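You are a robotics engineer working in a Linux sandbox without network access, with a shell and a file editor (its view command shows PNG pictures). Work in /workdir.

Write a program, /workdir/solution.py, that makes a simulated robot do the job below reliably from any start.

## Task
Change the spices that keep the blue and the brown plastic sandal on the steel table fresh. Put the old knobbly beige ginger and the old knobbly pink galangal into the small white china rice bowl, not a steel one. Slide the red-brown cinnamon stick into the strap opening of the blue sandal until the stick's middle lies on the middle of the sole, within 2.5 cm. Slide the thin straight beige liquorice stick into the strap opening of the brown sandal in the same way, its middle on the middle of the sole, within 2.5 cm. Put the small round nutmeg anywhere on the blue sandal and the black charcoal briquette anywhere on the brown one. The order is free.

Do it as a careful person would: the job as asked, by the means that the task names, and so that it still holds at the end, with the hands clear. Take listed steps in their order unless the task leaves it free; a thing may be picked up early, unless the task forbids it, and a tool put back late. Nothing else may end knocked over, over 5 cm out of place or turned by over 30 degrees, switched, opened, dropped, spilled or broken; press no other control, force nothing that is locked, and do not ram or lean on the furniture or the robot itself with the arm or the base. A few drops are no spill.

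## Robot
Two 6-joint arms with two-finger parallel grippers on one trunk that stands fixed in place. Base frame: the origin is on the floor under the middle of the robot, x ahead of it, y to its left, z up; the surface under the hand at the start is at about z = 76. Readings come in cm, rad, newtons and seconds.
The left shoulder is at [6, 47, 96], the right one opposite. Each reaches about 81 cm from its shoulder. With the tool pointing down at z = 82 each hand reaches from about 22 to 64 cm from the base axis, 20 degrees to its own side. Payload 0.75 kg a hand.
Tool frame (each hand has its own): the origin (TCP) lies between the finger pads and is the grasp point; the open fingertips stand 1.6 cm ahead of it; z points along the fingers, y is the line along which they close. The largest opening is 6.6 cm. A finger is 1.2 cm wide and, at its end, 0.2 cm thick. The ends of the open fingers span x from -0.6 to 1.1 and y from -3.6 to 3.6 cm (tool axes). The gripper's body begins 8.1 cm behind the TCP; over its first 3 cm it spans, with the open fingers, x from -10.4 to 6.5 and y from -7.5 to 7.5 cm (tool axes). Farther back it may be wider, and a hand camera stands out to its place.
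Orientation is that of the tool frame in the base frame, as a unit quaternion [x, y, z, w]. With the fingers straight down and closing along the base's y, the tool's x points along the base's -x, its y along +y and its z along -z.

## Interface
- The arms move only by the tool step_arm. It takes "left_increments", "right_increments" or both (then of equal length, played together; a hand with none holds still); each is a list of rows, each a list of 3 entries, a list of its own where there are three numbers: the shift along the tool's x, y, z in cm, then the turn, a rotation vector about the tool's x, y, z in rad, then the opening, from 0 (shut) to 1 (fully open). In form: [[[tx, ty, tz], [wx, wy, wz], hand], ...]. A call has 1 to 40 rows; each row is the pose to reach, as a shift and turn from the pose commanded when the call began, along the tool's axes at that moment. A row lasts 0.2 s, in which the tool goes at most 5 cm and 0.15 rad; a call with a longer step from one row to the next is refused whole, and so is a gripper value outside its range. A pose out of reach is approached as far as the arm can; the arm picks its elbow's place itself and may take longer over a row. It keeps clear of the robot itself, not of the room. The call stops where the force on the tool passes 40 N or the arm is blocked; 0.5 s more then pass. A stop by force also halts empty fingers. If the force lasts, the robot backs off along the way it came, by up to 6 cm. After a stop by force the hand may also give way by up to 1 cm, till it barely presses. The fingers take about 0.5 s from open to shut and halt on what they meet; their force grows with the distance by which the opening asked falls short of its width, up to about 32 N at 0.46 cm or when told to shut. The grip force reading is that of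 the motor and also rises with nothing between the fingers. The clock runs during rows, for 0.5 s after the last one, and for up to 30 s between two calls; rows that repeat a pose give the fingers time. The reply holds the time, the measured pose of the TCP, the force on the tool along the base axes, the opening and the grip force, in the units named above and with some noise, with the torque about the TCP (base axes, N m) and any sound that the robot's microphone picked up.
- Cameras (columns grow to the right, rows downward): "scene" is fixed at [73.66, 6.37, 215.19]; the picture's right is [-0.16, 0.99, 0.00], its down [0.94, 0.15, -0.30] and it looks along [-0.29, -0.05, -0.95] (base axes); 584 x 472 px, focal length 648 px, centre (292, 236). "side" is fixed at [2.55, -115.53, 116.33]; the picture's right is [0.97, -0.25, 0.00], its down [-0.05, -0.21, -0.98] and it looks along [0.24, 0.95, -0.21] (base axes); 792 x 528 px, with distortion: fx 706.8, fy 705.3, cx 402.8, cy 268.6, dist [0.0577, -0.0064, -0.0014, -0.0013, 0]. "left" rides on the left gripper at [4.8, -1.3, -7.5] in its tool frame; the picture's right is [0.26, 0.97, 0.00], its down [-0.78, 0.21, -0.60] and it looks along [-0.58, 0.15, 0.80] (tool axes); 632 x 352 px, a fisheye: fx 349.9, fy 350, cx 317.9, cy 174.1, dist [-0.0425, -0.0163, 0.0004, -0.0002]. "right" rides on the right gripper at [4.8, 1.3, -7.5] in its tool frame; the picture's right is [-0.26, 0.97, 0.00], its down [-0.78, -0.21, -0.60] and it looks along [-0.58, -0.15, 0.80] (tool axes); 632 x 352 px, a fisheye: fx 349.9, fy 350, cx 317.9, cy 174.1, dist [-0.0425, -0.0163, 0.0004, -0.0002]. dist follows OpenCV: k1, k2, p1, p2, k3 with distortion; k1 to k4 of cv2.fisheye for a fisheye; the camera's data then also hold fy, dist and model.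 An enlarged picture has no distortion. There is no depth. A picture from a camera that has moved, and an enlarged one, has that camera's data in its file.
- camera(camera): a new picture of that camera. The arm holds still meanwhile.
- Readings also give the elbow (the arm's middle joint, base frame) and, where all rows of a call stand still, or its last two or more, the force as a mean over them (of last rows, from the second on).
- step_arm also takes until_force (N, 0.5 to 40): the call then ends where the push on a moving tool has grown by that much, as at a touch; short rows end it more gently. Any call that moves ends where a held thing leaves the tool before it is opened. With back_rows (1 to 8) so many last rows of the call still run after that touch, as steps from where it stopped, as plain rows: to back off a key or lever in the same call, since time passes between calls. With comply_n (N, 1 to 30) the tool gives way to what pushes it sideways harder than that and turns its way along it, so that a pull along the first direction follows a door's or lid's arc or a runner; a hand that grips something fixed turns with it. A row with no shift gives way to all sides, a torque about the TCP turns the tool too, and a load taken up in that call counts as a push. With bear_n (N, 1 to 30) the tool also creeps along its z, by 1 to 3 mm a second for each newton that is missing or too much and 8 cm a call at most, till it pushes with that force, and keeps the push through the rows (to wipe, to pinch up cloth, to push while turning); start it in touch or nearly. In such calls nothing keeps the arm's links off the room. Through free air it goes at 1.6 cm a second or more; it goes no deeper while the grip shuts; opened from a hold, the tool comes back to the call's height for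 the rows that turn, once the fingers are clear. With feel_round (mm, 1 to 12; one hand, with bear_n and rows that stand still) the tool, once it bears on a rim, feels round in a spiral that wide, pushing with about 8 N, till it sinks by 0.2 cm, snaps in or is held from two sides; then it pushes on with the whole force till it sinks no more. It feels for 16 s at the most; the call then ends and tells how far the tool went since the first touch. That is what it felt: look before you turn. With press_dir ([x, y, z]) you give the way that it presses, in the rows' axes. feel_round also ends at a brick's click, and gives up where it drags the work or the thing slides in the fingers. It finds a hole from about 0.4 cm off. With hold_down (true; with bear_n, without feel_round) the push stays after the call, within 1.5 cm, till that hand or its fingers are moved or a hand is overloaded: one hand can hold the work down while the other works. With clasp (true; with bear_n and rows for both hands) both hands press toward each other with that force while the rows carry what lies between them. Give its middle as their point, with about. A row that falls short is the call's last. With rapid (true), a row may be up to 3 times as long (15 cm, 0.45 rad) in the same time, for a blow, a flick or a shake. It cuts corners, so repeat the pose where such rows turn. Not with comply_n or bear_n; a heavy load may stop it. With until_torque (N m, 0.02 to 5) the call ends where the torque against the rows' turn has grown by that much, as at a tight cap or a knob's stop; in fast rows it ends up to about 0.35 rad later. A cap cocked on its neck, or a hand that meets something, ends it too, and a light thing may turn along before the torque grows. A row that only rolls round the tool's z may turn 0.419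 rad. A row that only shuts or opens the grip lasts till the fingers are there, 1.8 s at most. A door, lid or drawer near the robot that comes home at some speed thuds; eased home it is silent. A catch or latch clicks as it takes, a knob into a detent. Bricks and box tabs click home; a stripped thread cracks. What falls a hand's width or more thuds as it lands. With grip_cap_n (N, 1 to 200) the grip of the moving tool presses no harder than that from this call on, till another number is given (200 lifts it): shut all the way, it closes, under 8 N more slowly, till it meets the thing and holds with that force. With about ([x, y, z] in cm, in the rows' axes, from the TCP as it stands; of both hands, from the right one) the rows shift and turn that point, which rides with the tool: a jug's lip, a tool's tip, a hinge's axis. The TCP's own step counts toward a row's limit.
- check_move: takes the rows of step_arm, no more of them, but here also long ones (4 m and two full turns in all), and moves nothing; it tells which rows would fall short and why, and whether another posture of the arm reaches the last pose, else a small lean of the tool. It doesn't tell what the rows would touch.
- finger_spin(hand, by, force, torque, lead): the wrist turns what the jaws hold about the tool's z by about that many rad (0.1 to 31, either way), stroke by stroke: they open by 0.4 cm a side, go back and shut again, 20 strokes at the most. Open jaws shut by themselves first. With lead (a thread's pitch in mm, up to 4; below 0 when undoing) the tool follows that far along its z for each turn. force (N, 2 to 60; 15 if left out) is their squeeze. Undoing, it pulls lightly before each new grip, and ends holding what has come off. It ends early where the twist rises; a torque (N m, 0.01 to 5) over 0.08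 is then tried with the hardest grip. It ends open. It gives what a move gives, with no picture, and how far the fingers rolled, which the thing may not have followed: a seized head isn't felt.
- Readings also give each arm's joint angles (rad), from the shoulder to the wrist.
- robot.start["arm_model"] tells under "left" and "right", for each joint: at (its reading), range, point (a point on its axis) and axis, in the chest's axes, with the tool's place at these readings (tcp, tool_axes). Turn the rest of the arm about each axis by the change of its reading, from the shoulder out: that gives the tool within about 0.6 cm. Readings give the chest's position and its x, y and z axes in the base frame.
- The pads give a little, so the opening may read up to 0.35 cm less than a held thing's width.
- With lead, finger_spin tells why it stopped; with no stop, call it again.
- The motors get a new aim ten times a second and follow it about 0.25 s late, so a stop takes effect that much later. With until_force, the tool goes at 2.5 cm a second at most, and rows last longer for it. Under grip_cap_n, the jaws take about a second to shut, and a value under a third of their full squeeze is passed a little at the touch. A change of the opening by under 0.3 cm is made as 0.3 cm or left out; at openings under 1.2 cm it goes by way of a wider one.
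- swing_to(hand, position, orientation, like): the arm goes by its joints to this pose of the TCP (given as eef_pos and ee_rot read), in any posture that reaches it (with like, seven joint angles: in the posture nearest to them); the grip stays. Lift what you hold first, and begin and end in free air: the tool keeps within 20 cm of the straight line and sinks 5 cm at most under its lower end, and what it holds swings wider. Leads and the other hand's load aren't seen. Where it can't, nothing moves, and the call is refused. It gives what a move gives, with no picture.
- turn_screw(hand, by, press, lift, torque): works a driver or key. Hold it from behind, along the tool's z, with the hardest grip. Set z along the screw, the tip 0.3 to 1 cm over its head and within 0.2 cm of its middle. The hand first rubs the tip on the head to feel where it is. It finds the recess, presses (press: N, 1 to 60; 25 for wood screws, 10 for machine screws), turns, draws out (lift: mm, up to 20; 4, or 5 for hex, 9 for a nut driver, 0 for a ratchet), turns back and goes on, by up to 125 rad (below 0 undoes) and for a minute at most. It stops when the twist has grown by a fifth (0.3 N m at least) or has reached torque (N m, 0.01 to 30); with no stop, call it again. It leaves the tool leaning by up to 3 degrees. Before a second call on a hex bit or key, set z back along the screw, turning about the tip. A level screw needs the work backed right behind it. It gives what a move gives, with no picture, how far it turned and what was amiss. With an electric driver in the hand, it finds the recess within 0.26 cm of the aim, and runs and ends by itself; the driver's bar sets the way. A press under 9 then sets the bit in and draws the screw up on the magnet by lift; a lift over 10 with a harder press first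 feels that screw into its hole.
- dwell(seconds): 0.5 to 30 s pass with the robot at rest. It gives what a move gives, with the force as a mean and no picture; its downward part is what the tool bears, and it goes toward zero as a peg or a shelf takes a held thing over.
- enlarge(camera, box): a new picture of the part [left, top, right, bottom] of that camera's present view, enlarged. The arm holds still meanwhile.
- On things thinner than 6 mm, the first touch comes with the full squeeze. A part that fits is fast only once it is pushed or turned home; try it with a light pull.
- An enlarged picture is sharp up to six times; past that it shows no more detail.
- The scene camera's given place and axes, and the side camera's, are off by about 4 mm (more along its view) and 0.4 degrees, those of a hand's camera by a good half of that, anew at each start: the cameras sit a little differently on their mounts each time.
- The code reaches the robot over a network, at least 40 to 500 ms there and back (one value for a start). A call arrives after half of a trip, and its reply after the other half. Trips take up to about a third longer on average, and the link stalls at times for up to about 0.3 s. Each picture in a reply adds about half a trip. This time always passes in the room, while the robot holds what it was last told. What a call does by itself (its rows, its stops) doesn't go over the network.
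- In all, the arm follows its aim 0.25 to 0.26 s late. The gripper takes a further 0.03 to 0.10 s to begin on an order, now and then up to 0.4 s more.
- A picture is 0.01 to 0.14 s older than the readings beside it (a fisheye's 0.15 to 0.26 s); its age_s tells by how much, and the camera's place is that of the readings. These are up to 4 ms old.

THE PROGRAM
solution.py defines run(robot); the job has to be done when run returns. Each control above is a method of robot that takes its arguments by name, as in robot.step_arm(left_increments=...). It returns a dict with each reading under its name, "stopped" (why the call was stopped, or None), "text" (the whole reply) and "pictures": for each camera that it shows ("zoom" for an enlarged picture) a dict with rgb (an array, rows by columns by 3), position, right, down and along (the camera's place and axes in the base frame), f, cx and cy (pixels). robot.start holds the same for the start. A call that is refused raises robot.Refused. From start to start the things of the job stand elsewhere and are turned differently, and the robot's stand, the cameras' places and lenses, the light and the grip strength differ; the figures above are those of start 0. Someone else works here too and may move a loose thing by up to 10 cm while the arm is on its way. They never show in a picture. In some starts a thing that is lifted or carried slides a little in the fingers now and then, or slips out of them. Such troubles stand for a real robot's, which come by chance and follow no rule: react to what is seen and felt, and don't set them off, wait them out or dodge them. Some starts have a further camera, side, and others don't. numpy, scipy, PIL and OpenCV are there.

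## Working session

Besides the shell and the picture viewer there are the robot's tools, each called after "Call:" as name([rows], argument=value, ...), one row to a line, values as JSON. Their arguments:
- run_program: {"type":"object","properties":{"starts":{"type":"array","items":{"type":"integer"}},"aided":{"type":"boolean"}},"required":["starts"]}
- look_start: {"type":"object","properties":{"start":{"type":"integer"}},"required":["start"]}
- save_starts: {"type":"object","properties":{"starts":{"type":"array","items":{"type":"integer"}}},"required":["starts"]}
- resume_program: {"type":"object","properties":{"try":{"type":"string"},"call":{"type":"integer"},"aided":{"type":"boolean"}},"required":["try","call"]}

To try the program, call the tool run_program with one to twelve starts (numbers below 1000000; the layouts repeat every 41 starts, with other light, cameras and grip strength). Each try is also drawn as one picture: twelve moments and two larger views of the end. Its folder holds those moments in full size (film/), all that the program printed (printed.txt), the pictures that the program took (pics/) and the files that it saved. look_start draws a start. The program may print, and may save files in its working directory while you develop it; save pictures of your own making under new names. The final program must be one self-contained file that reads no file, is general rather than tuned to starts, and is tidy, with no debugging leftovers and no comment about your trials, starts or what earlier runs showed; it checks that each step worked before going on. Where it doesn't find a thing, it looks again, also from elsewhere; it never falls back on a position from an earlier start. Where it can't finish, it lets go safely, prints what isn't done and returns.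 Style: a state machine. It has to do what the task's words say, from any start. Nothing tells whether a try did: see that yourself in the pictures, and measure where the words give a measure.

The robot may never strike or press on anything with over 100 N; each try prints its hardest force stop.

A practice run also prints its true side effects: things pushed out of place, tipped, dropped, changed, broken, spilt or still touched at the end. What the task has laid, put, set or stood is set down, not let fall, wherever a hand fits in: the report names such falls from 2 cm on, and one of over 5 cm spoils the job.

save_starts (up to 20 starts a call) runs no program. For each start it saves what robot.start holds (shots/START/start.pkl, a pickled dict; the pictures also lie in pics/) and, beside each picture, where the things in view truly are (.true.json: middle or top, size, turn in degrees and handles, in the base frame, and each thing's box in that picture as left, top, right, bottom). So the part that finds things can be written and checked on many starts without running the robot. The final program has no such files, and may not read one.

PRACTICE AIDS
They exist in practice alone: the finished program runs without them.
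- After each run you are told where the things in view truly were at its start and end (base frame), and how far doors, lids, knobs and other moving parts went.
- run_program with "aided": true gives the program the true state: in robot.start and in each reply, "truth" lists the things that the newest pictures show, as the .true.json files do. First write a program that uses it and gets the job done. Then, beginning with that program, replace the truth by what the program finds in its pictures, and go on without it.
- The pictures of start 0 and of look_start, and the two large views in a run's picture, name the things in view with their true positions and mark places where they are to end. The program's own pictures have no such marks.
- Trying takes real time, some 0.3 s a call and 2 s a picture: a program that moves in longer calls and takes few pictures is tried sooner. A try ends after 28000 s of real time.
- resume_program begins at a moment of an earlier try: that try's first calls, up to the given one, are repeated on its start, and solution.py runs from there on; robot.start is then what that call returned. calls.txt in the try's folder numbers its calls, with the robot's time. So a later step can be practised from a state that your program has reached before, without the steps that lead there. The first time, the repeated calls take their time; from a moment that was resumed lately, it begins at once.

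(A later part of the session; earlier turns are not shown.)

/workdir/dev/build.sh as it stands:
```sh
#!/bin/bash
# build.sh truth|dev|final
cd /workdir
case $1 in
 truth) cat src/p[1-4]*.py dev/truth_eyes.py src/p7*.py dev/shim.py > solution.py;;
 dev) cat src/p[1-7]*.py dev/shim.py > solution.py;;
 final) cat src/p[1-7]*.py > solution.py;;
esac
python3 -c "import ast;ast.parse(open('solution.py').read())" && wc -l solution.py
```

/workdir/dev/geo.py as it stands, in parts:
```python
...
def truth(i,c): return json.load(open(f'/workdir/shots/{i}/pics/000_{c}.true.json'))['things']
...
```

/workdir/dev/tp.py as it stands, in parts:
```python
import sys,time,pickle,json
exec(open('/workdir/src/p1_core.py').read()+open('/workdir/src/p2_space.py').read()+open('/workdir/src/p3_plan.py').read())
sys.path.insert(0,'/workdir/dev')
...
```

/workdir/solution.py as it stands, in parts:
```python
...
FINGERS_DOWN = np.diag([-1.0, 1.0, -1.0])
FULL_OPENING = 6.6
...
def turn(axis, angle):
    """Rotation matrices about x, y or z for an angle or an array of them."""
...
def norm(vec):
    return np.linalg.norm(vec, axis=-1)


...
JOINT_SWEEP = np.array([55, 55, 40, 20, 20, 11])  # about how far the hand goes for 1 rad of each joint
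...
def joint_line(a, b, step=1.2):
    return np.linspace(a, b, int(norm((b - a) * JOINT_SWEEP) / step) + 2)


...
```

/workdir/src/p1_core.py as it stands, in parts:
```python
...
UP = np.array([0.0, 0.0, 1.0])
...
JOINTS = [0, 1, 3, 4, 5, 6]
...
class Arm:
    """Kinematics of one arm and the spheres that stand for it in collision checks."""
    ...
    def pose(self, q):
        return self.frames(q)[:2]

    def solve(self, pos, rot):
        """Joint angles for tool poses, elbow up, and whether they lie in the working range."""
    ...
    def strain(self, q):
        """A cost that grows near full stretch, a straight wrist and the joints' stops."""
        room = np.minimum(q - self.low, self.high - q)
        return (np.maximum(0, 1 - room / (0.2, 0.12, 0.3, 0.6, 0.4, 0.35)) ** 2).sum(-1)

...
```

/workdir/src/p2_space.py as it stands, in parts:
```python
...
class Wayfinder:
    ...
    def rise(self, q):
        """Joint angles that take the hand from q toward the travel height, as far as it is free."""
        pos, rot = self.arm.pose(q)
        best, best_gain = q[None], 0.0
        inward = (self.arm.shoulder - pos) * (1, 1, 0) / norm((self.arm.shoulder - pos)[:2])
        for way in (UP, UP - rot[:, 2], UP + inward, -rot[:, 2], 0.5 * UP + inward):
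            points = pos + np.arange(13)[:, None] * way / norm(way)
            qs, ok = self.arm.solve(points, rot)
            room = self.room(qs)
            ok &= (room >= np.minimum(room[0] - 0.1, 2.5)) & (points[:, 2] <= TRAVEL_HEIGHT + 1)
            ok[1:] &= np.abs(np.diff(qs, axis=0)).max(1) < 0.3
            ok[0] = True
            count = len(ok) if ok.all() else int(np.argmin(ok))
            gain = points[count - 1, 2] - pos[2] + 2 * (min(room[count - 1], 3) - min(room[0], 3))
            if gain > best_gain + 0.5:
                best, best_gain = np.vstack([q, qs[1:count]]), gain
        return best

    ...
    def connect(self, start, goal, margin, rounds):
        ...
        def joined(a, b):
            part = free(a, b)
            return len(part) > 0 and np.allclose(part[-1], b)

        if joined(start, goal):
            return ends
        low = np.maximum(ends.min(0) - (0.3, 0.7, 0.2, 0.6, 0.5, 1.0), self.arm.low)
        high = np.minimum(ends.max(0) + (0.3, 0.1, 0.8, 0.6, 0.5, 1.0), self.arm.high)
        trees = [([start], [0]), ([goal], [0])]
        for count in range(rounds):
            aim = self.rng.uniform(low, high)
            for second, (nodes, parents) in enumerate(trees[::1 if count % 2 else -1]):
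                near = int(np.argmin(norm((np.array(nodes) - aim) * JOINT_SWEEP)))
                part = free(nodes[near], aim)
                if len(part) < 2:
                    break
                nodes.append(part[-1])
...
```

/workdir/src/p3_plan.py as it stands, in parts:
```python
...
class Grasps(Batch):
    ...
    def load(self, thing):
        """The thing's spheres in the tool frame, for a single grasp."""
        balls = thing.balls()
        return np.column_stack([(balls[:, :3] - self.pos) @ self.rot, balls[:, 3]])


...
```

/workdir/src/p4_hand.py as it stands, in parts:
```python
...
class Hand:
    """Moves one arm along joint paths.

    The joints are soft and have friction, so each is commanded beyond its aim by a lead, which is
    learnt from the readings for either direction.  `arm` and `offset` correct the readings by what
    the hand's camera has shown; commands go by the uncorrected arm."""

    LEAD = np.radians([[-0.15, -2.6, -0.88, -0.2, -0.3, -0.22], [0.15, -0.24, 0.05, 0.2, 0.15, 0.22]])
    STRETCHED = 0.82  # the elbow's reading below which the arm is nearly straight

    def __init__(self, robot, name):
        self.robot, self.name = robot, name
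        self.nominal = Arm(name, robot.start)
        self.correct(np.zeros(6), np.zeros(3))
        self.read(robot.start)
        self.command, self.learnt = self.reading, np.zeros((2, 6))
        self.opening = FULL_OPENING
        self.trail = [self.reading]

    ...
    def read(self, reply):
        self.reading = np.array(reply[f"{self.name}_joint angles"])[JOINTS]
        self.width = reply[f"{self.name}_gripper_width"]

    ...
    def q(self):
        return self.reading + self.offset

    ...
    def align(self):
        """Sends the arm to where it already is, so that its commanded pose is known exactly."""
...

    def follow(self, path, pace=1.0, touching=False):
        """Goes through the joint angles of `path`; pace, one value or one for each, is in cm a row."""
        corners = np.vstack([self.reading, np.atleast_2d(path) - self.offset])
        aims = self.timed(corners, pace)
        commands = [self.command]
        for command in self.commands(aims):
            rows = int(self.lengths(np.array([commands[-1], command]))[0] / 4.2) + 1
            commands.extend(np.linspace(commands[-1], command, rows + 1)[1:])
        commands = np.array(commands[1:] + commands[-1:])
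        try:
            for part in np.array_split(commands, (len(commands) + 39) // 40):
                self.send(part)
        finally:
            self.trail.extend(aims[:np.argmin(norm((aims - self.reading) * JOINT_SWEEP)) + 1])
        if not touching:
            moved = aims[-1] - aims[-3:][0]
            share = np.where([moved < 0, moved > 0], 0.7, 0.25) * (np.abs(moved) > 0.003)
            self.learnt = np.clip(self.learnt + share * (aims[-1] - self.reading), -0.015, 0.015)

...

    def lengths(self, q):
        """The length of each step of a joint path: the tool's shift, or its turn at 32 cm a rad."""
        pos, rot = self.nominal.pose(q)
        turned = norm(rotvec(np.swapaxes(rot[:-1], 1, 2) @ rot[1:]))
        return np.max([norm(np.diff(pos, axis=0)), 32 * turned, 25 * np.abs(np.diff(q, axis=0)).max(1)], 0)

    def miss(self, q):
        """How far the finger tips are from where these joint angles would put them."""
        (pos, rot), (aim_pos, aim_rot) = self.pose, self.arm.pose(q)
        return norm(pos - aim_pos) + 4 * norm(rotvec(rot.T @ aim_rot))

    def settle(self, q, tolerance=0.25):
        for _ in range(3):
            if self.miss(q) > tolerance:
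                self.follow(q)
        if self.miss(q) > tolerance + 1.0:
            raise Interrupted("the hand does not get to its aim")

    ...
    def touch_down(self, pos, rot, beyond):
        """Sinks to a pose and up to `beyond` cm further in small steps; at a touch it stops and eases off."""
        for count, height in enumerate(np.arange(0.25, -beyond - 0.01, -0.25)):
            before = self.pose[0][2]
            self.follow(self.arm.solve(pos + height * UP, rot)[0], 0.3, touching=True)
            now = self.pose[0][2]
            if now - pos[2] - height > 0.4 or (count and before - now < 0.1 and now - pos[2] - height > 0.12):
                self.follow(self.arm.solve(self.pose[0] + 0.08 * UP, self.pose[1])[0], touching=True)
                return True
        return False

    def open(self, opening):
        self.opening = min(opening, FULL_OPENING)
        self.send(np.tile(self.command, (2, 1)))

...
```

```bash
cd /workdir && cat > dev/st.py <<'E'
import sys,pickle
exec(open('/workdir/src/p1_core.py').read())
np.set_printoptions(precision=2,suppress=True,linewidth=200)
for f in sys.argv[1:]:
  L=pickle.load(open(f+'/log.pkl','rb'))
  for i,d in enumerate(L):
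    if d.get('stopped') and '40 N' in d['stopped']:
        k=[k for k in d['args'] if k.endswith('increments')][0]; h=k.split('_')[0]; a=Arm(h,L[0]); rows=d['args'][k]
        n=int(d['stopped'].split('row ')[1].split()[0]); c0=d['before'][h][0]; p0,R0=a.pose(c0)
        c=np.array([c0]+[a.solve(p0+R0@r[0],R0@Rotation.from_rotvec(r[1]).as_matrix())[0] for r in rows]); q=np.array(d[h+'_joint angles'])[JOINTS]
        prev=[e for e in L[:i] if h+'_joint angles' in e][-1]
        print(i,d['state'],d['name'][:3],'row',n,'/',len(rows),'b %.2f'%(q[2]-.196),'z',d[h+'_eef_pos'][2],'prevstop' if prev.get('stopped') else '','sh',np.degrees(c[max(n-3,0):n+1,1]-q[1]).round(1),'el',np.degrees(c[max(n-3,0):n+1,2]-q[2]).round(1))
E
python3 dev/st.py runs/008_start10 runs/008_start20
```

```text
38 WITHDRAW gal row 16 / 33 b 0.36 z 97.4  sh [ 1.1 -1.4 -3.9 -3.9] el [-0.7 -1.4 -2.2 -2.2]
131 CARRY liq row 23 / 39 b 0.35 z 93.01  sh [-0.1 -2.8 -2.8 -2.8] el [ 0.5 -0.2 -0.2 -0.2]
133 WITHDRAW liq row 3 / 34 b 0.39 z 93.45  sh [ 1.9 -0.3 -2.6 -2.6] el [-2.8 -2.8 -2.7 -2.7]
135 WITHDRAW liq row 24 / 32 b 0.44 z 98.24  sh [ 0.8 -1.2 -3.3 -3.3] el [1.6 1.2 0.9 0.9]
158 GRASP liq row 1 / 4 b 0.36 z 78.94  sh [-2.6 -2.6] el [-1.1 -1.1]
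179 GRASP liq row 17 / 19 b 0.37 z 78.05  sh [-2.4 -2.4 -0.1 -0.1] el [-2.3 -2.3 -0.8 -0.8]
194 APPROACH liq row 4 / 7 b 0.38 z 83.68  sh [-2.8 -2.8 -2.8 -0.9] el [-0.6 -0.6 -0.6  0.5]
196 WITHDRAW liq row 5 / 39 b 0.41 z 86.21  sh [-0.8 -0.8 -0.8  1.1] el [-1.5 -1.5 -1.5  0.3]
198 WITHDRAW liq row 3 / 32 b 0.45 z 86.95  sh [ 1.9 -1.8 -1.8 -1.8] el [-2.5 -0.2 -0.2 -0.2]
222 GRASP liq row 22 / 25 b 0.34 z 78.68  sh [-2.6 -2.6 -1.3 -0. ] el [-1.1 -1.1 -0.2  0.8]
241 GRASP liq row 17 / 19 b 0.36 z 77.77  sh [-2.2 -2.2  0.1  0.1] el [-2.6 -2.6 -0.9 -0.9]
26 GRASP gal row 2 / 4 b 0.54 z 81.31  sh [-2.5 -2.5 -2.5] el [-1.4 -1.4 -1.4]
```

```bash
cd /workdir && python3 - <<'E'
p='src/p4_hand.py'; s=open(p).read()
a=s.index('    def follow('); b=s.index('    def lengths(')
s=s[:a]+'''    def follow(self, path, pace=0.6, touching=False):
        """Goes through the joint angles of `path`; pace, one value or one for each, is in cm a row."""
        corners = np.vstack([self.reading, np.atleast_2d(path) - self.offset])
        lines = [joint_line(a, b, 0.25)[1:] for a, b in zip(corners, corners[1:])]
        aims = np.vstack(lines)
        paces = np.repeat(np.broadcast_to(pace, len(lines)), [len(line) for line in lines])
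        for tries_left in (3, 2, 1, 0):
            try:
                self.play(aims, paces)
                break
            except Interrupted as reason:
                reached = np.argmin(norm((aims - self.reading) * JOINT_SWEEP))
                self.trail.extend(aims[:reached])
                aims, paces = aims[reached:], paces[reached:]
                if not tries_left or "force" not in str(reason) or self.reading[2] > self.STRETCHED:
                    raise
                self.by_turns = True
        self.trail.extend(aims)
        if not touching:
            moved = aims[-1] - np.vstack([corners[0], aims])[-5:][0]
            share = np.where([moved < 0, moved > 0], 0.7, 0.25) * (np.abs(moved) > 0.003)
            self.learnt = np.clip(self.learnt + share * (aims[-1] - self.reading), -0.015, 0.015)

    def play(self, aims, paces):
        commands, paces = (np.array(column) for column in zip(*self.commands(aims, paces)))
        commands = np.vstack([self.command, commands])
        clock = np.append(0, np.cumsum(self.lengths(commands) / paces + 1e-6))
        ticks = np.append(np.linspace(0, clock[-1], int(clock[-1]) + 2)[1:], clock[-1])
        rows = np.column_stack([np.interp(ticks, clock, column) for column in commands.T])
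        for part in np.array_split(rows, (len(rows) + 39) // 40):
            self.send(part)

    def commands(self, aims, paces):
        """Yields the aims with their leads, and the pace for each.

        Near full stretch the friction of shoulder and elbow, turning against each other, reads as a force
        that may stop the arm.  Once that has happened they take turns there, the lifting one first."""
        before, lead = self.reading, np.clip(self.command - self.reading, *self.leads(self.reading))
        for index, (aim, pace) in enumerate(zip(aims, paces)):
            change, leads, stretched = aim - before, self.leads(aim), aim[2] < self.STRETCHED
            if not (stretched and self.by_turns and change[1] * change[2] < 0):
                lead = np.clip(lead + 12 * change, *leads)
                yield aim + lead, min(pace, 0.8) if stretched else pace
            elif np.abs(change).max() > 0.025 or index == len(aims) - 1:
                lead, reached = np.clip(lead + 12 * change, *leads), before.copy()
                for side, joint in enumerate((1, 2) if change[1] < 0 else (2, 1)):
                    lead[1:3] = leads.mean(0)[1:3]
                    yield reached + lead, 0.6
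                    lead[joint] = leads[side, joint]
                    reached = np.where(np.arange(6) == 3 - joint, reached, aim)
                    yield reached + lead, 0.6
            else:
                continue
            before = aim

'''+s[b:]
s=s.replace("        self.opening = FULL_OPENING\n        self.trail","        self.opening, self.by_turns = FULL_OPENING, False\n        self.trail")
open(p,'w').write(s)
E
cat > dev/e3.py <<'E'


def run(robot):
    np.set_printoptions(precision=2, suppress=True, linewidth=200)
    L, R = Hand(robot, 'left'), Hand(robot, 'right')
    a = L.arm; L.align()
    R.follow(R.arm.solve(np.array([24, -43, 103.]), turn(2, -1.05) @ FINGERS_DOWN)[0], 3)
    az = np.arctan2(-0.92, 0.4); rot = turn(2, az) @ turn(1, -0.45) @ FINGERS_DOWN
    line = np.array([a.solve(np.array([6 + r * np.cos(az), 47 + r * np.sin(az), 86]), rot)[0] for r in np.arange(55, 70, 0.02)])
    at = lambda b: line[np.argmin(np.abs(line[:, 2] - 0.196 - b))]
    L.follow([at(1.0) - (0, 0.25, 0, 0, 0, 0), at(1.0)], 3)
    stops = []; plain = L.send
    def send(c, **k):
        try: plain(c, **k)
        except Interrupted: stops.append(round(float(L.reading[2] - .196), 2)); raise
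    L.send = send
    rng = np.random.default_rng(0)
    for pace in (0.4, 0.7, 1.5, 4):
        e = []
        for k in range(6):
            p, r = a.pose(at(0.95)); q = a.solve(p + rng.normal(0, .35, 3), r)[0]; L.follow(q, pace); e.append(L.miss(q))
        print('pace', pace, np.round(e, 2))
    for turns in (False, True, True):
        for b0, b1 in ((0.9, 0.32), (0.32, 0.9)):
            L.by_turns = turns; del stops[:]
            try: L.follow([at(b) for b in np.linspace(b0, b1, 12)], 0.9); ok = 'ok'
            except Interrupted: ok = 'FAIL'
            m = L.miss(at(b1))
            try: L.settle(at(b1))
            except Interrupted: ok += 'F2'
            print(turns, b1, ok, stops, 'miss %.2f %.2f' % (m, L.miss(at(b1))), end=' | ')
        print(); L.align()
E
cat src/p[1-4]*.py dev/e3.py > solution.py
```

```text
(no output)
```

Call:
run_program(starts=[20], aided=true)

```text
start 20: the program ran to its end; ended at 182 s after 73 calls; force stops 34, the hardest at 40 N; side effects: none; picture: runs/009_start20/film.png
truly, at the start (base frame, cm): ginger piece middle [51.7, -20.0, 78.8], turned -171.0 degrees; green-flowered rice bowl middle [44.1, 14.3, 78.8], turned 152.0 degrees; galangal piece middle [52.5, -2.1, 78.9], turned 173.0 degrees; cinnamon piece middle [46.6, -38.8, 76.5], turned -180.0 degrees; plastic sandal middle [58.8, -18.9, 79.0], turned 9.0 degrees; liquorice piece middle [38.0, -10.0, 76.5], turned 180.0 degrees; plastic sandal middle [59.7, -2.6, 79.0], turned -7.0 degrees; nutmeg middle [36.0, -19.5, 76.9], turned 32.0 degrees; charcoal briquette middle [62.9, 8.8, 80.5], turned 58.0 degrees; sugar cane press wheel middle [66.4, 15.0, 103.4], turned to 0.0 degrees (shut 0.0, open 360.0); ice shaver spiked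 plate middle [63.4, -44.0, 106.5], turned to 0.0 degrees (shut 0.0, open 360.0); ice shaver clamp middle [63.4, -44.0, 119.4], slid to 0.0 (shut 0.0, open 8.5); glass mug middle [56.6, 28.0, 82.2], turned -180.0 degrees; sugar cane press lower roller middle [66.4, 28.0, 96.8], turned to -0.0 degrees (shut 0.0, open 360.0); sugar cane press upper roller middle [66.4, 28.0, 105.5], turned to 0.0 degrees (shut 0.0, open 360.0); ice shaver wheel middle [63.4, -57.4, 116.0], turned to 0.0 degrees (shut 0.0, open 360.0)
truly, at the end (base frame, cm): ginger piece middle [51.7, -20.0, 78.8], turned -171.0 degrees; green-flowered rice bowl middle [44.1, 14.3, 78.8], turned 152.0 degrees; galangal piece middle [52.5, -2.1, 78.9], turned 173.0 degrees; cinnamon piece middle [46.6, -38.8, 76.5], turned -180.0 degrees; plastic sandal middle [58.8, -18.9, 79.0], turned 9.0 degrees; liquorice piece middle [38.0, -10.0, 76.5], turned 180.0 degrees; plastic sandal middle [59.7, -2.6, 79.0], turned -7.0 degrees; nutmeg middle [36.0, -19.5, 76.9], turned 32.0 degrees; charcoal briquette middle [62.9, 8.8, 80.5], turned 58.0 degrees; ice shaver spiked plate middle [63.4, -44.0, 106.5], turned to 0.0 degrees (shut 0.0, open 360.0); green-flowered soup bowl middle [61.9, -44.0, 81.1], turned 90.0 degrees; ice shaver clamp middle [63.4, -44.0, 119.4], slid to 0.0 (shut 0.0, open 8.5); ice shaver wheel middle [63.4, -57.4, 116.0], turned to 0.0 degrees (shut 0.0, open 360.0)
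truly, parts that move: sugar cane press wheel turns from 0 (shut) to 360 (open) degrees: 0 at the start, 0 to 0 on the way, 0 at the end; ice shaver spiked plate turns from 0 (shut) to 360 (open) degrees: 0 at the start, 0 to 0 on the way, 0 at the end; ice shaver clamp slides from 0 (shut) to 85 (open) mm: 0 at the start, 0 to 0 on the way, 0 at the end; sugar cane press lower roller turns from 0 (shut) to 360 (open) degrees: -0 at the start, -0 to -0 on the way, -0 at the end; sugar cane press upper roller turns from 0 (shut) to 360 (open) degrees: 0 at the start, 0 to 0 on the way, 0 at the end; ice shaver wheel turns from 0 (shut) to 360 (open) degrees: 0 at the start, 0 to 0 on the way, 0 at the end
pace 0.4 [0.19 0.15 0.14 0.34 0.19 0.12]
pace 0.7 [0.14 0.09 0.17 0.16 0.12 0.15]
pace 1.5 [0.18 0.17 0.06 0.21 0.28 0.23]
pace 4 [0.16 0.32 0.42 0.36 0.09 0.22]
False 0.32 ok [] miss 0.28 0.13 | False 0.9 FAILF2 [0.34, 0.32, 0.36, 0.38, 0.38, 0.41, 0.4, 0.43] miss 5.80 7.58 | 
True 0.32 FAIL [0.43, 0.43, 0.46, 0.48] miss 6.81 0.16 | True 0.9 FAILF2 [0.3, 0.32, 0.35, 0.35, 0.37, 0.35, 0.35, 0.36] miss 6.82 8.41 | 
True 0.32 FAIL [0.33, 0.36, 0.35, 0.36, 0.29, 0.34] miss 6.61 0.40 | True 0.9 FAILF2 [0.32, 0.33, 0.35, 0.33, 0.34, 0.34, 0.36, 0.38] miss 5.59 6.65 |
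```

```bash
cd /workdir && python3 - <<'E'
p='src/p4_hand.py'; s=open(p).read()
a=s.index('    def follow('); b=s.index('    def lengths(')
s=s[:a]+'''    def follow(self, path, pace=0.7, touching=False):
        """Goes through the joint angles of `path`; pace, one value or one for each, is in cm a row."""
        corners = np.vstack([self.reading, np.atleast_2d(path) - self.offset])
        lines = [joint_line(a, b, 0.25)[1:] for a, b in zip(corners, corners[1:])]
        aims = np.vstack(lines)
        paces = np.repeat(np.broadcast_to(pace, len(lines)), [len(line) for line in lines])
        stalls = 0
        while True:
            try:
                self.play(aims, paces)
                break
            except Interrupted as reason:
                reached = np.argmin(norm((aims - self.reading) * JOINT_SWEEP))
                self.trail.extend(aims[:reached])
                aims, paces = aims[reached:], np.maximum(paces[reached:], 1.3)
                stalls = stalls + 1 if reached < 2 else 0
                if stalls > 3 or not self.is_friction(reason):
                    raise
        self.trail.extend(aims)
        if not touching:
            moved = aims[-1] - np.vstack([corners[0], aims])[-5:][0]
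            share = np.where([moved < 0, moved > 0], 0.7, 0.25) * (np.abs(moved) > 0.003)
            self.learnt = np.clip(self.learnt + share * (aims[-1] - self.reading), -0.015, 0.015)

    def is_friction(self, reason):
        """Near full stretch the joints' friction alone can read as a force that stops the arm."""
        return "force" in str(reason) and self.reading[2] < self.STRETCHED

    def play(self, aims, paces):
        """Adds the leads to the aims and sends them as evenly paced rows."""
        commands, before = [self.command], self.reading
        lead = np.clip(self.command - before, *self.leads(before))
        for aim in aims:
            lead, before = np.clip(lead + 12 * (aim - before), *self.leads(aim)), aim
            commands.append(aim + lead)
        commands = np.array(commands)
        clock = np.append(0, np.cumsum(self.lengths(commands) / paces + 1e-6))
        ticks = np.append(np.linspace(0, clock[-1], int(clock[-1]) + 2)[1:], clock[-1])
        rows = np.column_stack([np.interp(ticks, clock, column) for column in commands.T])
        for part in np.array_split(rows, (len(rows) + 39) // 40):
            self.send(part)

'''+s[b:]
s=s.replace("self.opening, self.by_turns = FULL_OPENING, False","self.opening = FULL_OPENING")
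s=s.replace("STRETCHED = 0.82","STRETCHED = 0.85")
a=s.index('    def open(')
s=s[:a]+'''    def grip(self, opening, rows, **options):
        self.opening = min(opening, FULL_OPENING)
        try:
            self.send(np.tile(self.command, (rows, 1)), **options)
        except Interrupted as reason:
            if "force" not in str(reason):
                raise
            self.send(np.tile(self.command, (rows, 1)), **options)

    def open(self, opening):
        self.grip(opening, 2)

    def shut(self, force):
        self.grip(0.0, 4, grip_cap_n=force)
'''
s=s.replace("self.follow(self.arm.solve(pos + height * UP, rot)[0], 0.3, touching=True)","self.follow(self.arm.solve(pos + height * UP, rot)[0], 0.5, touching=True)")
open(p,'w').write(s)
p='src/p1_core.py'; s=open(p).read()
s=s.replace("return (np.maximum(0, 1 - room / (0.2, 0.12, 0.3, 0.6, 0.4, 0.35)) ** 2).sum(-1)","return np.maximum(0, 1 - room / (0.2, 0.12, 0.38, 0.6, 0.4, 0.35)) ** 2 @ (1, 1, 4, 1, 1, 1)")
open(p,'w').write(s)
p='src/p2_space.py'; s=open(p).read()
s=s.replace("""            gain = points[count - 1, 2] - pos[2] + 2 * (min(room[count - 1], 3) - min(room[0], 3))
""","""            gain = points[count - 1, 2] - pos[2] + 2 * (min(room[count - 1], 3) - min(room[0], 3))
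            gain += 4 * (self.arm.strain(qs[0]) - self.arm.strain(qs[:count]).mean())
""")
s=s.replace("""        trees = [([start]""","""        low[2] = max(low[2], 0.9)
        high[2] = max(high[2], 1.4)
        trees = [([start]""")
open(p,'w').write(s)
E
dev/build.sh truth; python3 dev/fake.py 10; tail -1 /tmp/fk/states.txt; python3 dev/tp.py 3 10 13 20
cat > dev/data.py <<'E'
"""Pictures of recorded runs with their truth."""
import pickle,glob,os,cv2,numpy as np,json
def run_log(folder):
    L=pickle.load(open(folder+'/log.pkl','rb'))
    files=[f for f in sorted(glob.glob(folder+'/pics/*.png'),key=lambda f:int(os.path.basename(f).split('_')[0])) if not os.path.basename(f).startswith('000')]
    k=0
    for d in L:
        for c,p in d['pictures'].items():
            if d['call']=='start': p['file']=f'{folder}/pics/000_{c}.png'
            elif k<len(files): p['file']=files[k]; k+=1; assert p['file'].endswith(c+'.png'),(p['file'],c)
    return L
def rgb(p): return dict(p,rgb=np.ascontiguousarray(cv2.imread(p['file'])[:,:,::-1]))
E
python3 - <<'E'
import sys; sys.path.insert(0,'/workdir/dev')
from data import *
for f in sorted(glob.glob('/workdir/runs/00[568]*')):
    L=run_log(f); print(f[-11:],sum('file' in p for d in L for p in d['pictures'].values()),sum(len(d['pictures']) for d in L),end='; ')
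E
```

```text
1320 solution.py
all six things are in place
203 t352 cpu0.0 CHOOSE->FINISHED charcoal l [ 24.2  43.  102.4] w5.00
3 gal:l3.1/t24/0.9 gin:r5.6/t0/3.0 gin:l1.6/t30/1.5 liq:r5.2/t6/1.2 cin:r0.0/t10/2.1 nut:r0.0/t0/2.9 cha:l1.8/t50/1.4 6s
10 gal:l4.4/t20/0.7 gin:r4.2/t10/2.8 gin:l0.1/t0/1.5 liq:l2.8/t0/1.4 cin:r0.6/t29/2.1 nut:r0.0/t10/2.8 cha:l0.4/t19/3.8 3s
13 gal:l6.8/t32/0.3 gin:l1.0/t19/1.2 liq:l6.8/t21/0.6 cin:r0.5/t10/2.0 nut:r0.0/t10/2.8 cha:l0.9/t40/2.7 6s
20 gal:l3.7/t28/0.7 gin:r4.0/t29/0.6 liq:r1.0/t19/1.7 cin:r0.2/t10/2.1 nut:r0.0/t0/2.9 cha:l5.0/t64/0.8 3s
/005_start0 68 68; /005_start1 61 61; /005_start2 61 61; /005_start3 86 86; 006_start10 101 101; 006_start13 97 97; 006_start20 66 66; /006_start3 100 100; /006_start4 68 68; /006_start5 113 113; /006_start7 85 85; /006_start8 77 77; 008_start10 94 94; 008_start20 66 66; 008_start22 61 61; 
```

```bash
cd /workdir && ls -la . src dev && wc -l src/* && cat src/p1_core.py
```

```text
.:
total 100
drwxr-xr-x  9 agent agent  4096 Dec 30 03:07 .
drwxr-xr-x 22 root  root   4096 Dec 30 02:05 ..
drwxr-xr-x  2 agent agent  4096 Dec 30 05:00 dev
drwxr-xr-x  2 agent agent  4096 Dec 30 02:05 pics
drwxr-xr-x 23 agent agent  4096 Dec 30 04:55 runs
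drwxr-xr-x 33 agent agent  4096 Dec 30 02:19 shots
-rw-r--r--  1 agent agent 61499 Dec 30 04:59 solution.py
drwxr-xr-x  2 agent agent  4096 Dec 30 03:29 src
drwxr-xr-x  3 agent agent  4096 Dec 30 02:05 start0
drwxr-xr-x  2 agent agent  4096 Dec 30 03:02 view

dev:
total 84
drwxr-xr-x 2 agent agent 4096 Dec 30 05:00 .
drwxr-xr-x 9 agent agent 4096 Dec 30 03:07 ..
-rw-r--r-- 1 agent agent 2221 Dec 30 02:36 a2.py
-rwxr-xr-x 1 agent agent  330 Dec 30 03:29 build.sh
-rw-r--r-- 1 agent agent  667 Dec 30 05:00 data.py
-rw-r--r-- 1 agent agent 1725 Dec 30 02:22 e1.py
-rw-r--r-- 1 agent agent 1760 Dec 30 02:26 e2.py
-rw-r--r-- 1 agent agent 1542 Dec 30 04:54 e3.py
-rw-r--r-- 1 agent agent 2165 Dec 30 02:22 explib.py
-rw-r--r-- 1 agent agent 2356 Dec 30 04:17 fake.py
-rw-r--r-- 1 agent agent 2219 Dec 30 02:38 geo.py
-rw-r--r-- 1 agent agent 2027 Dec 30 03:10 hard.py
-rw-r--r-- 1 agent agent  654 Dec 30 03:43 lg.py
-rw-r--r-- 1 agent agent  609 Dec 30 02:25 m.py
-rw-r--r-- 1 agent agent  683 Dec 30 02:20 mont.py
-rw-r--r-- 1 agent agent 3101 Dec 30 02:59 ov.py
-rw-r--r-- 1 agent agent 1871 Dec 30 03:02 ov2.py
-rw-r--r-- 1 agent agent 2700 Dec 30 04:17 shim.py
-rw-r--r-- 1 agent agent  942 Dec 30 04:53 st.py
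-rw-r--r-- 1 agent agent 2967 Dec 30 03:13 tp.py
-rw-r--r-- 1 agent agent 2684 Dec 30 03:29 truth_eyes.py

src:
total 76
drwxr-xr-x 2 agent agent  4096 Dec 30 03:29 .
drwxr-xr-x 9 agent agent  4096 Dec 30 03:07 ..
-rw-r--r-- 1 agent agent 10286 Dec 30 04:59 p1_core.py
-rw-r--r-- 1 agent agent 12305 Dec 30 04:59 p2_space.py
-rw-r--r-- 1 agent agent 15188 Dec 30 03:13 p3_plan.py
-rw-r--r-- 1 agent agent  8384 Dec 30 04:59 p4_hand.py
-rw-r--r-- 1 agent agent  9952 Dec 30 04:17 p7_job.py
  241 src/p1_core.py
  250 src/p2_space.py
  294 src/p3_plan.py
  175 src/p4_hand.py
  241 src/p7_job.py
 1201 total
"""Change the spices on the blue and the brown sandal.

The program is a state machine (class Job).  It surveys the table with the scene camera, chooses
a thing that is not yet where it belongs, plans a grasp and a way that keep clear of the two
machines, aims with the hand's camera, carries the thing, sets it down and surveys again, until
the pictures show that all six things are in place.  Lengths are in cm, angles in rad.
"""
import copy
import enum
import itertools
from dataclasses import dataclass, replace

import cv2
import numpy as np
from scipy import ndimage
from scipy.optimize import least_squares
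from scipy.spatial.transform import Rotation

# ------------------------------------------------------------------------------------------------
# The things of the job and their shapes
# ------------------------------------------------------------------------------------------------

TABLE = 76.0
SOLE = TABLE + 1.8
BOWL_RIM = TABLE + 5.6
BOWL_WALL = np.array([(0, 0.5), (2.3, 0.6), (3.7, 1.7), (4.7, 3.5), (5.15, 5.5)])  # radius, height
HALF_SOLE = np.array([(-12.7, 2.1), (-12.2, 3.05), (-11.0, 3.55), (0, 4.5), (3, 4.7), (7, 4.5),
                      (10, 4.2), (11.5, 3.3), (12.45, 1.8), (12.8, 0.3)])  # along, half width
STRAP_FROM, STRAP_TO, STRAP_HEIGHT = 1.1, 7.1, 4.2

ROOTS = ("galangal", "ginger")
STICKS = ("liquorice", "cinnamon")
SANDALS = ("blue sandal", "brown sandal")
GOAL = {"galangal": "bowl", "ginger": "bowl", "liquorice": "brown sandal", "cinnamon": "blue sandal",
        "nutmeg": "blue sandal", "charcoal": "brown sandal"}


@dataclass(frozen=True)
class Shape:
    """Size of a thing that is carried, and how the fingers treat it."""
    length: float
    width: float
    height: float
    openings: tuple
    squeeze: float


SHAPES = {"ginger": Shape(7.1, 2.2, 2.1, (5.8, 5.0), 14),
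          "galangal": Shape(6.1, 2.3, 2.3, (5.4, 4.4), 14),
          "cinnamon": Shape(8.0, 1.4, 1.0, (4.2, 3.0), 11),
          "liquorice": Shape(7.1, 1.0, 0.9, (4.0, 2.8), 11),
          "nutmeg": Shape(2.6, 2.0, 1.9, (4.8, 3.8), 11),
          "charcoal": Shape(4.0, 3.5, 9.0, (6.6, 5.8), 16)}
FALLEN_CHARCOAL = Shape(9.0, 4.0, 3.5, (6.6, 6.0), 16)


@dataclass(frozen=True)
class Thing:
    """Where a thing lies: its middle, its heading and the height of what it rests on."""
    name: str
    x: float
    y: float
    yaw: float = 0.0
    floor: float = TABLE
    fallen: bool = False

    @property
    def shape(self):
        return FALLEN_CHARCOAL if self.fallen else SHAPES[self.name]

    @property
    def upright(self):
        return self.name == "charcoal" and not self.fallen

    @property
    def xy(self):
        return np.array([self.x, self.y])

    @property
    def centre(self):
        return np.array([self.x, self.y, self.floor + self.shape.height / 2])

    @property
    def axis(self):
        return np.array([np.cos(self.yaw), np.sin(self.yaw), 0.0])

    def to_local(self, xy):
        """Along and across this thing, from its middle."""
        return (np.asarray(xy)[..., :2] - self.xy) @ turn(2, self.yaw)[:2, :2]

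    def to_world(self, along, across=0.0):
        return self.xy + turn(2, self.yaw)[:2, :2] @ (along, across)

    def balls(self):
        """Spheres (x, y, z, radius) about the middle that fill the thing."""
        s = self.shape
        if self.upright:
            return np.array([(0, 0, z, 2.0) for z in np.linspace(-2.6, 2.6, 4)])
        radius = s.width / 2
        reach = s.length / 2 - radius
        return np.array([(x, 0, 0, radius) for x in np.linspace(-reach, reach, 5)])


# ------------------------------------------------------------------------------------------------
# Geometry and the arms
# ------------------------------------------------------------------------------------------------

UP = np.array([0.0, 0.0, 1.0])
FINGERS_DOWN = np.diag([-1.0, 1.0, -1.0])
FULL_OPENING = 6.6
FINGER_TIP, FINGER_MIDDLE = 1.6, 0.25  # the tips' z and the pads' x in the tool frame
JOINTS = [0, 1, 3, 4, 5, 6]


def turn(axis, angle):
    """Rotation matrices about x, y or z for an angle or an array of them."""
    angle = np.asarray(angle, float)
    i, j = (axis + 1) % 3, (axis + 2) % 3
    out = np.zeros(angle.shape + (3, 3))
    out[..., axis, axis] = 1
    out[..., i, i] = out[..., j, j] = np.cos(angle)
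    out[..., j, i] = np.sin(angle)
    out[..., i, j] = -np.sin(angle)
    return out


def apply(rot, vec):
    return (rot @ np.asarray(vec, float)[..., None])[..., 0]


def rotvec(rot):
    return Rotation.from_matrix(rot).as_rotvec()


def norm(vec):
    return np.linalg.norm(vec, axis=-1)


def wrap(angle, period=2 * np.pi):
    return (angle + period / 2) % period - period / 2


def combinations(*choices):
    """One array for each list of choices; together they run through all combinations."""
    return np.array(list(itertools.product(*choices)), float).T


def finger_balls():
    """Spheres of one finger, with y counted from its pad; the first six are its tip."""
    levels = [(1.35, 0.6, 0.25), (0.55, 0.9, 0.35), (-0.6, 1.35, 0.55), (-2.0, 1.85, 0.8),
              (-3.5, 2.4, 1.1), (-5.0, 3.0, 1.4), (-6.8, 2.4, 1.6)]
    return np.array([(FINGER_MIDDLE * (z > -3) + side * (half - r), r, z, r)
                     for z, half, r in levels for side in (-1, 1)])


class Arm:
    """Kinematics of one arm and the spheres that stand for it in collision checks."""

    FINGER = finger_balls()
    TIPS = 12
    LINKS = [(0.0, 4.0), (0.12, 3.7), (0.24, 3.7), (0.36, 3.6), (0.5, 3.0), (0.66, 3.0), (0.82, 3.2),
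             (1.0, 4.2)]  # from the wrist to the elbow: share of the way, radius

    def __init__(self, name, start):
        model = start["arm_model"][name]
        points = np.array(model["point"])[JOINTS] + start["chest position"]
        axes = np.array(model["axis"])[JOINTS]
        self.name = name
        self.sign = np.sign(axes[0, 2])
        self.shoulder = points[1]
        self.upper, self.fore = norm(points[2] - points[1]), norm(points[4] - points[2])
        self.hand = norm(np.array(model["tcp"]) + start["chest position"] - points[4])
        self.kink = np.arccos((points[2, 2] - points[1, 2]) / self.upper) - model["at"][1]
        if (points[2] - points[1])[:2] @ (points[4] - points[1])[:2] < 0:
            self.kink = -self.kink - 2 * model["at"][1]
        self.low, self.high = np.array(model["range"])[JOINTS].T + np.array([[0.03], [-0.03]])
        self.low[2], self.low[4] = self.kink + 0.3, 0.25  # neither stretched nor a straight wrist
        body = [(x, y, -8.7, 2.0) for x in (-1.6, 1.6) for y in np.linspace(-6, 6, 6)]
        body += [(5.5, 1.4 * self.sign, -8.4, 1.4), (0, 0, -11.5, 3.2), (0, 0, -15.3, 3.7),
                 (-5, 0, -12, 2.1), (-8.6, 0.7, -11.3, 2.7), (-8.6, -0.7, -11.3, 2.7)]
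        self.body = np.array(body)

    def frames(self, q):
        """TCP, tool axes, elbow and wrist for joint angles (..., 6)."""
        q = np.asarray(q, float)
        waist = turn(2, self.sign * q[..., 0])
        elbow = self.shoulder + self.upper * (waist @ turn(1, q[..., 1] + self.kink))[..., 2]
        rot = waist @ turn(1, q[..., 1] + q[..., 2])
        wrist = elbow + self.fore * rot[..., 2]
        rot = rot @ turn(2, self.sign * q[..., 3]) @ turn(1, q[..., 4]) @ turn(2, self.sign * q[..., 5])
        return wrist + self.hand * rot[..., 2], rot, elbow, wrist

    def pose(self, q):
        return self.frames(q)[:2]

    def solve(self, pos, rot):
        """Joint angles for tool poses, elbow up, and whether they lie in the working range."""
        w = pos - self.hand * rot[..., 2] - self.shoulder
        out = np.hypot(w[..., 0], w[..., 1])
        cosine = (out ** 2 + w[..., 2] ** 2 - self.upper ** 2 - self.fore ** 2) / (2 * self.upper * self.fore)
        bend = np.arccos(np.clip(cosine, -1, 1))
        lean = np.arctan2(out, w[..., 2]) - np.arctan2(self.fore * np.sin(bend),
                                                       self.upper + self.fore * np.cos(bend))
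        waist = np.arctan2(w[..., 1], w[..., 0])
        m = np.swapaxes(turn(2, waist) @ turn(1, lean + bend), -1, -2) @ rot
        q = np.stack([self.sign * waist, lean - self.kink, bend + self.kink,
                      self.sign * np.arctan2(m[..., 1, 2], m[..., 0, 2]),
                      np.arccos(np.clip(m[..., 2, 2], -1, 1)),
                      self.sign * np.arctan2(m[..., 2, 1], -m[..., 2, 0])], -1)
        return q, np.all((q >= self.low) & (q <= self.high), -1)

    def strain(self, q):
        """A cost that grows near full stretch, a straight wrist and the joints' stops."""
        room = np.minimum(q - self.low, self.high - q)
        return np.maximum(0, 1 - room / (0.2, 0.12, 0.38, 0.6, 0.4, 0.35)) ** 2 @ (1, 1, 4, 1, 1, 1)

    def balls(self, q, opening, load=None):
        """Centres (n, k, 3) and radii: finger tips, load, rest of the hand, arm."""
        pos, rot, elbow, wrist = self.frames(q)
        fingers = np.repeat(self.FINGER, 2, 0)
        sides = np.resize([1.0, -1.0], len(fingers))
        parts = [fingers[:self.TIPS], np.zeros((0, 4)) if load is None else load, fingers[self.TIPS:], self.body]
        balls = np.concatenate(parts)
        side = np.concatenate([sides[:self.TIPS], np.zeros(len(parts[1])), sides[self.TIPS:],
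                               np.zeros(len(self.body))])
        local = np.repeat(balls[None, :, :3], len(pos), 0)
        moved = side != 0
        local[:, moved, 1] = side[moved] * (balls[moved, 1] + np.reshape(opening, (-1, 1)) / 2)
        share, radius = np.array(self.LINKS).T
        fore = wrist[:, None] + share[:, None] * (elbow - wrist)[:, None]
        upper = elbow[:, None] + np.array([[0.2], [0.4]]) * (self.shoulder - elbow)[:, None]
        centres = np.concatenate([pos[:, None] + local @ np.swapaxes(rot, 1, 2), fore, upper], 1)
        return centres, np.concatenate([balls[:, 3], radius, (4.0, 4.0)])

    def self_clearance(self, q):
        """Distance of the hand's camera mount from the forearm."""
        pos, rot, elbow, wrist = self.frames(q)
        mount = pos + apply(rot, self.body[-1, :3] * (1, 0, 1)) - wrist
        line = (elbow - wrist) / self.fore
        along = np.clip((mount * line).sum(-1), 0, self.fore)
        return norm(mount - along[..., None] * line) - 6.5
```

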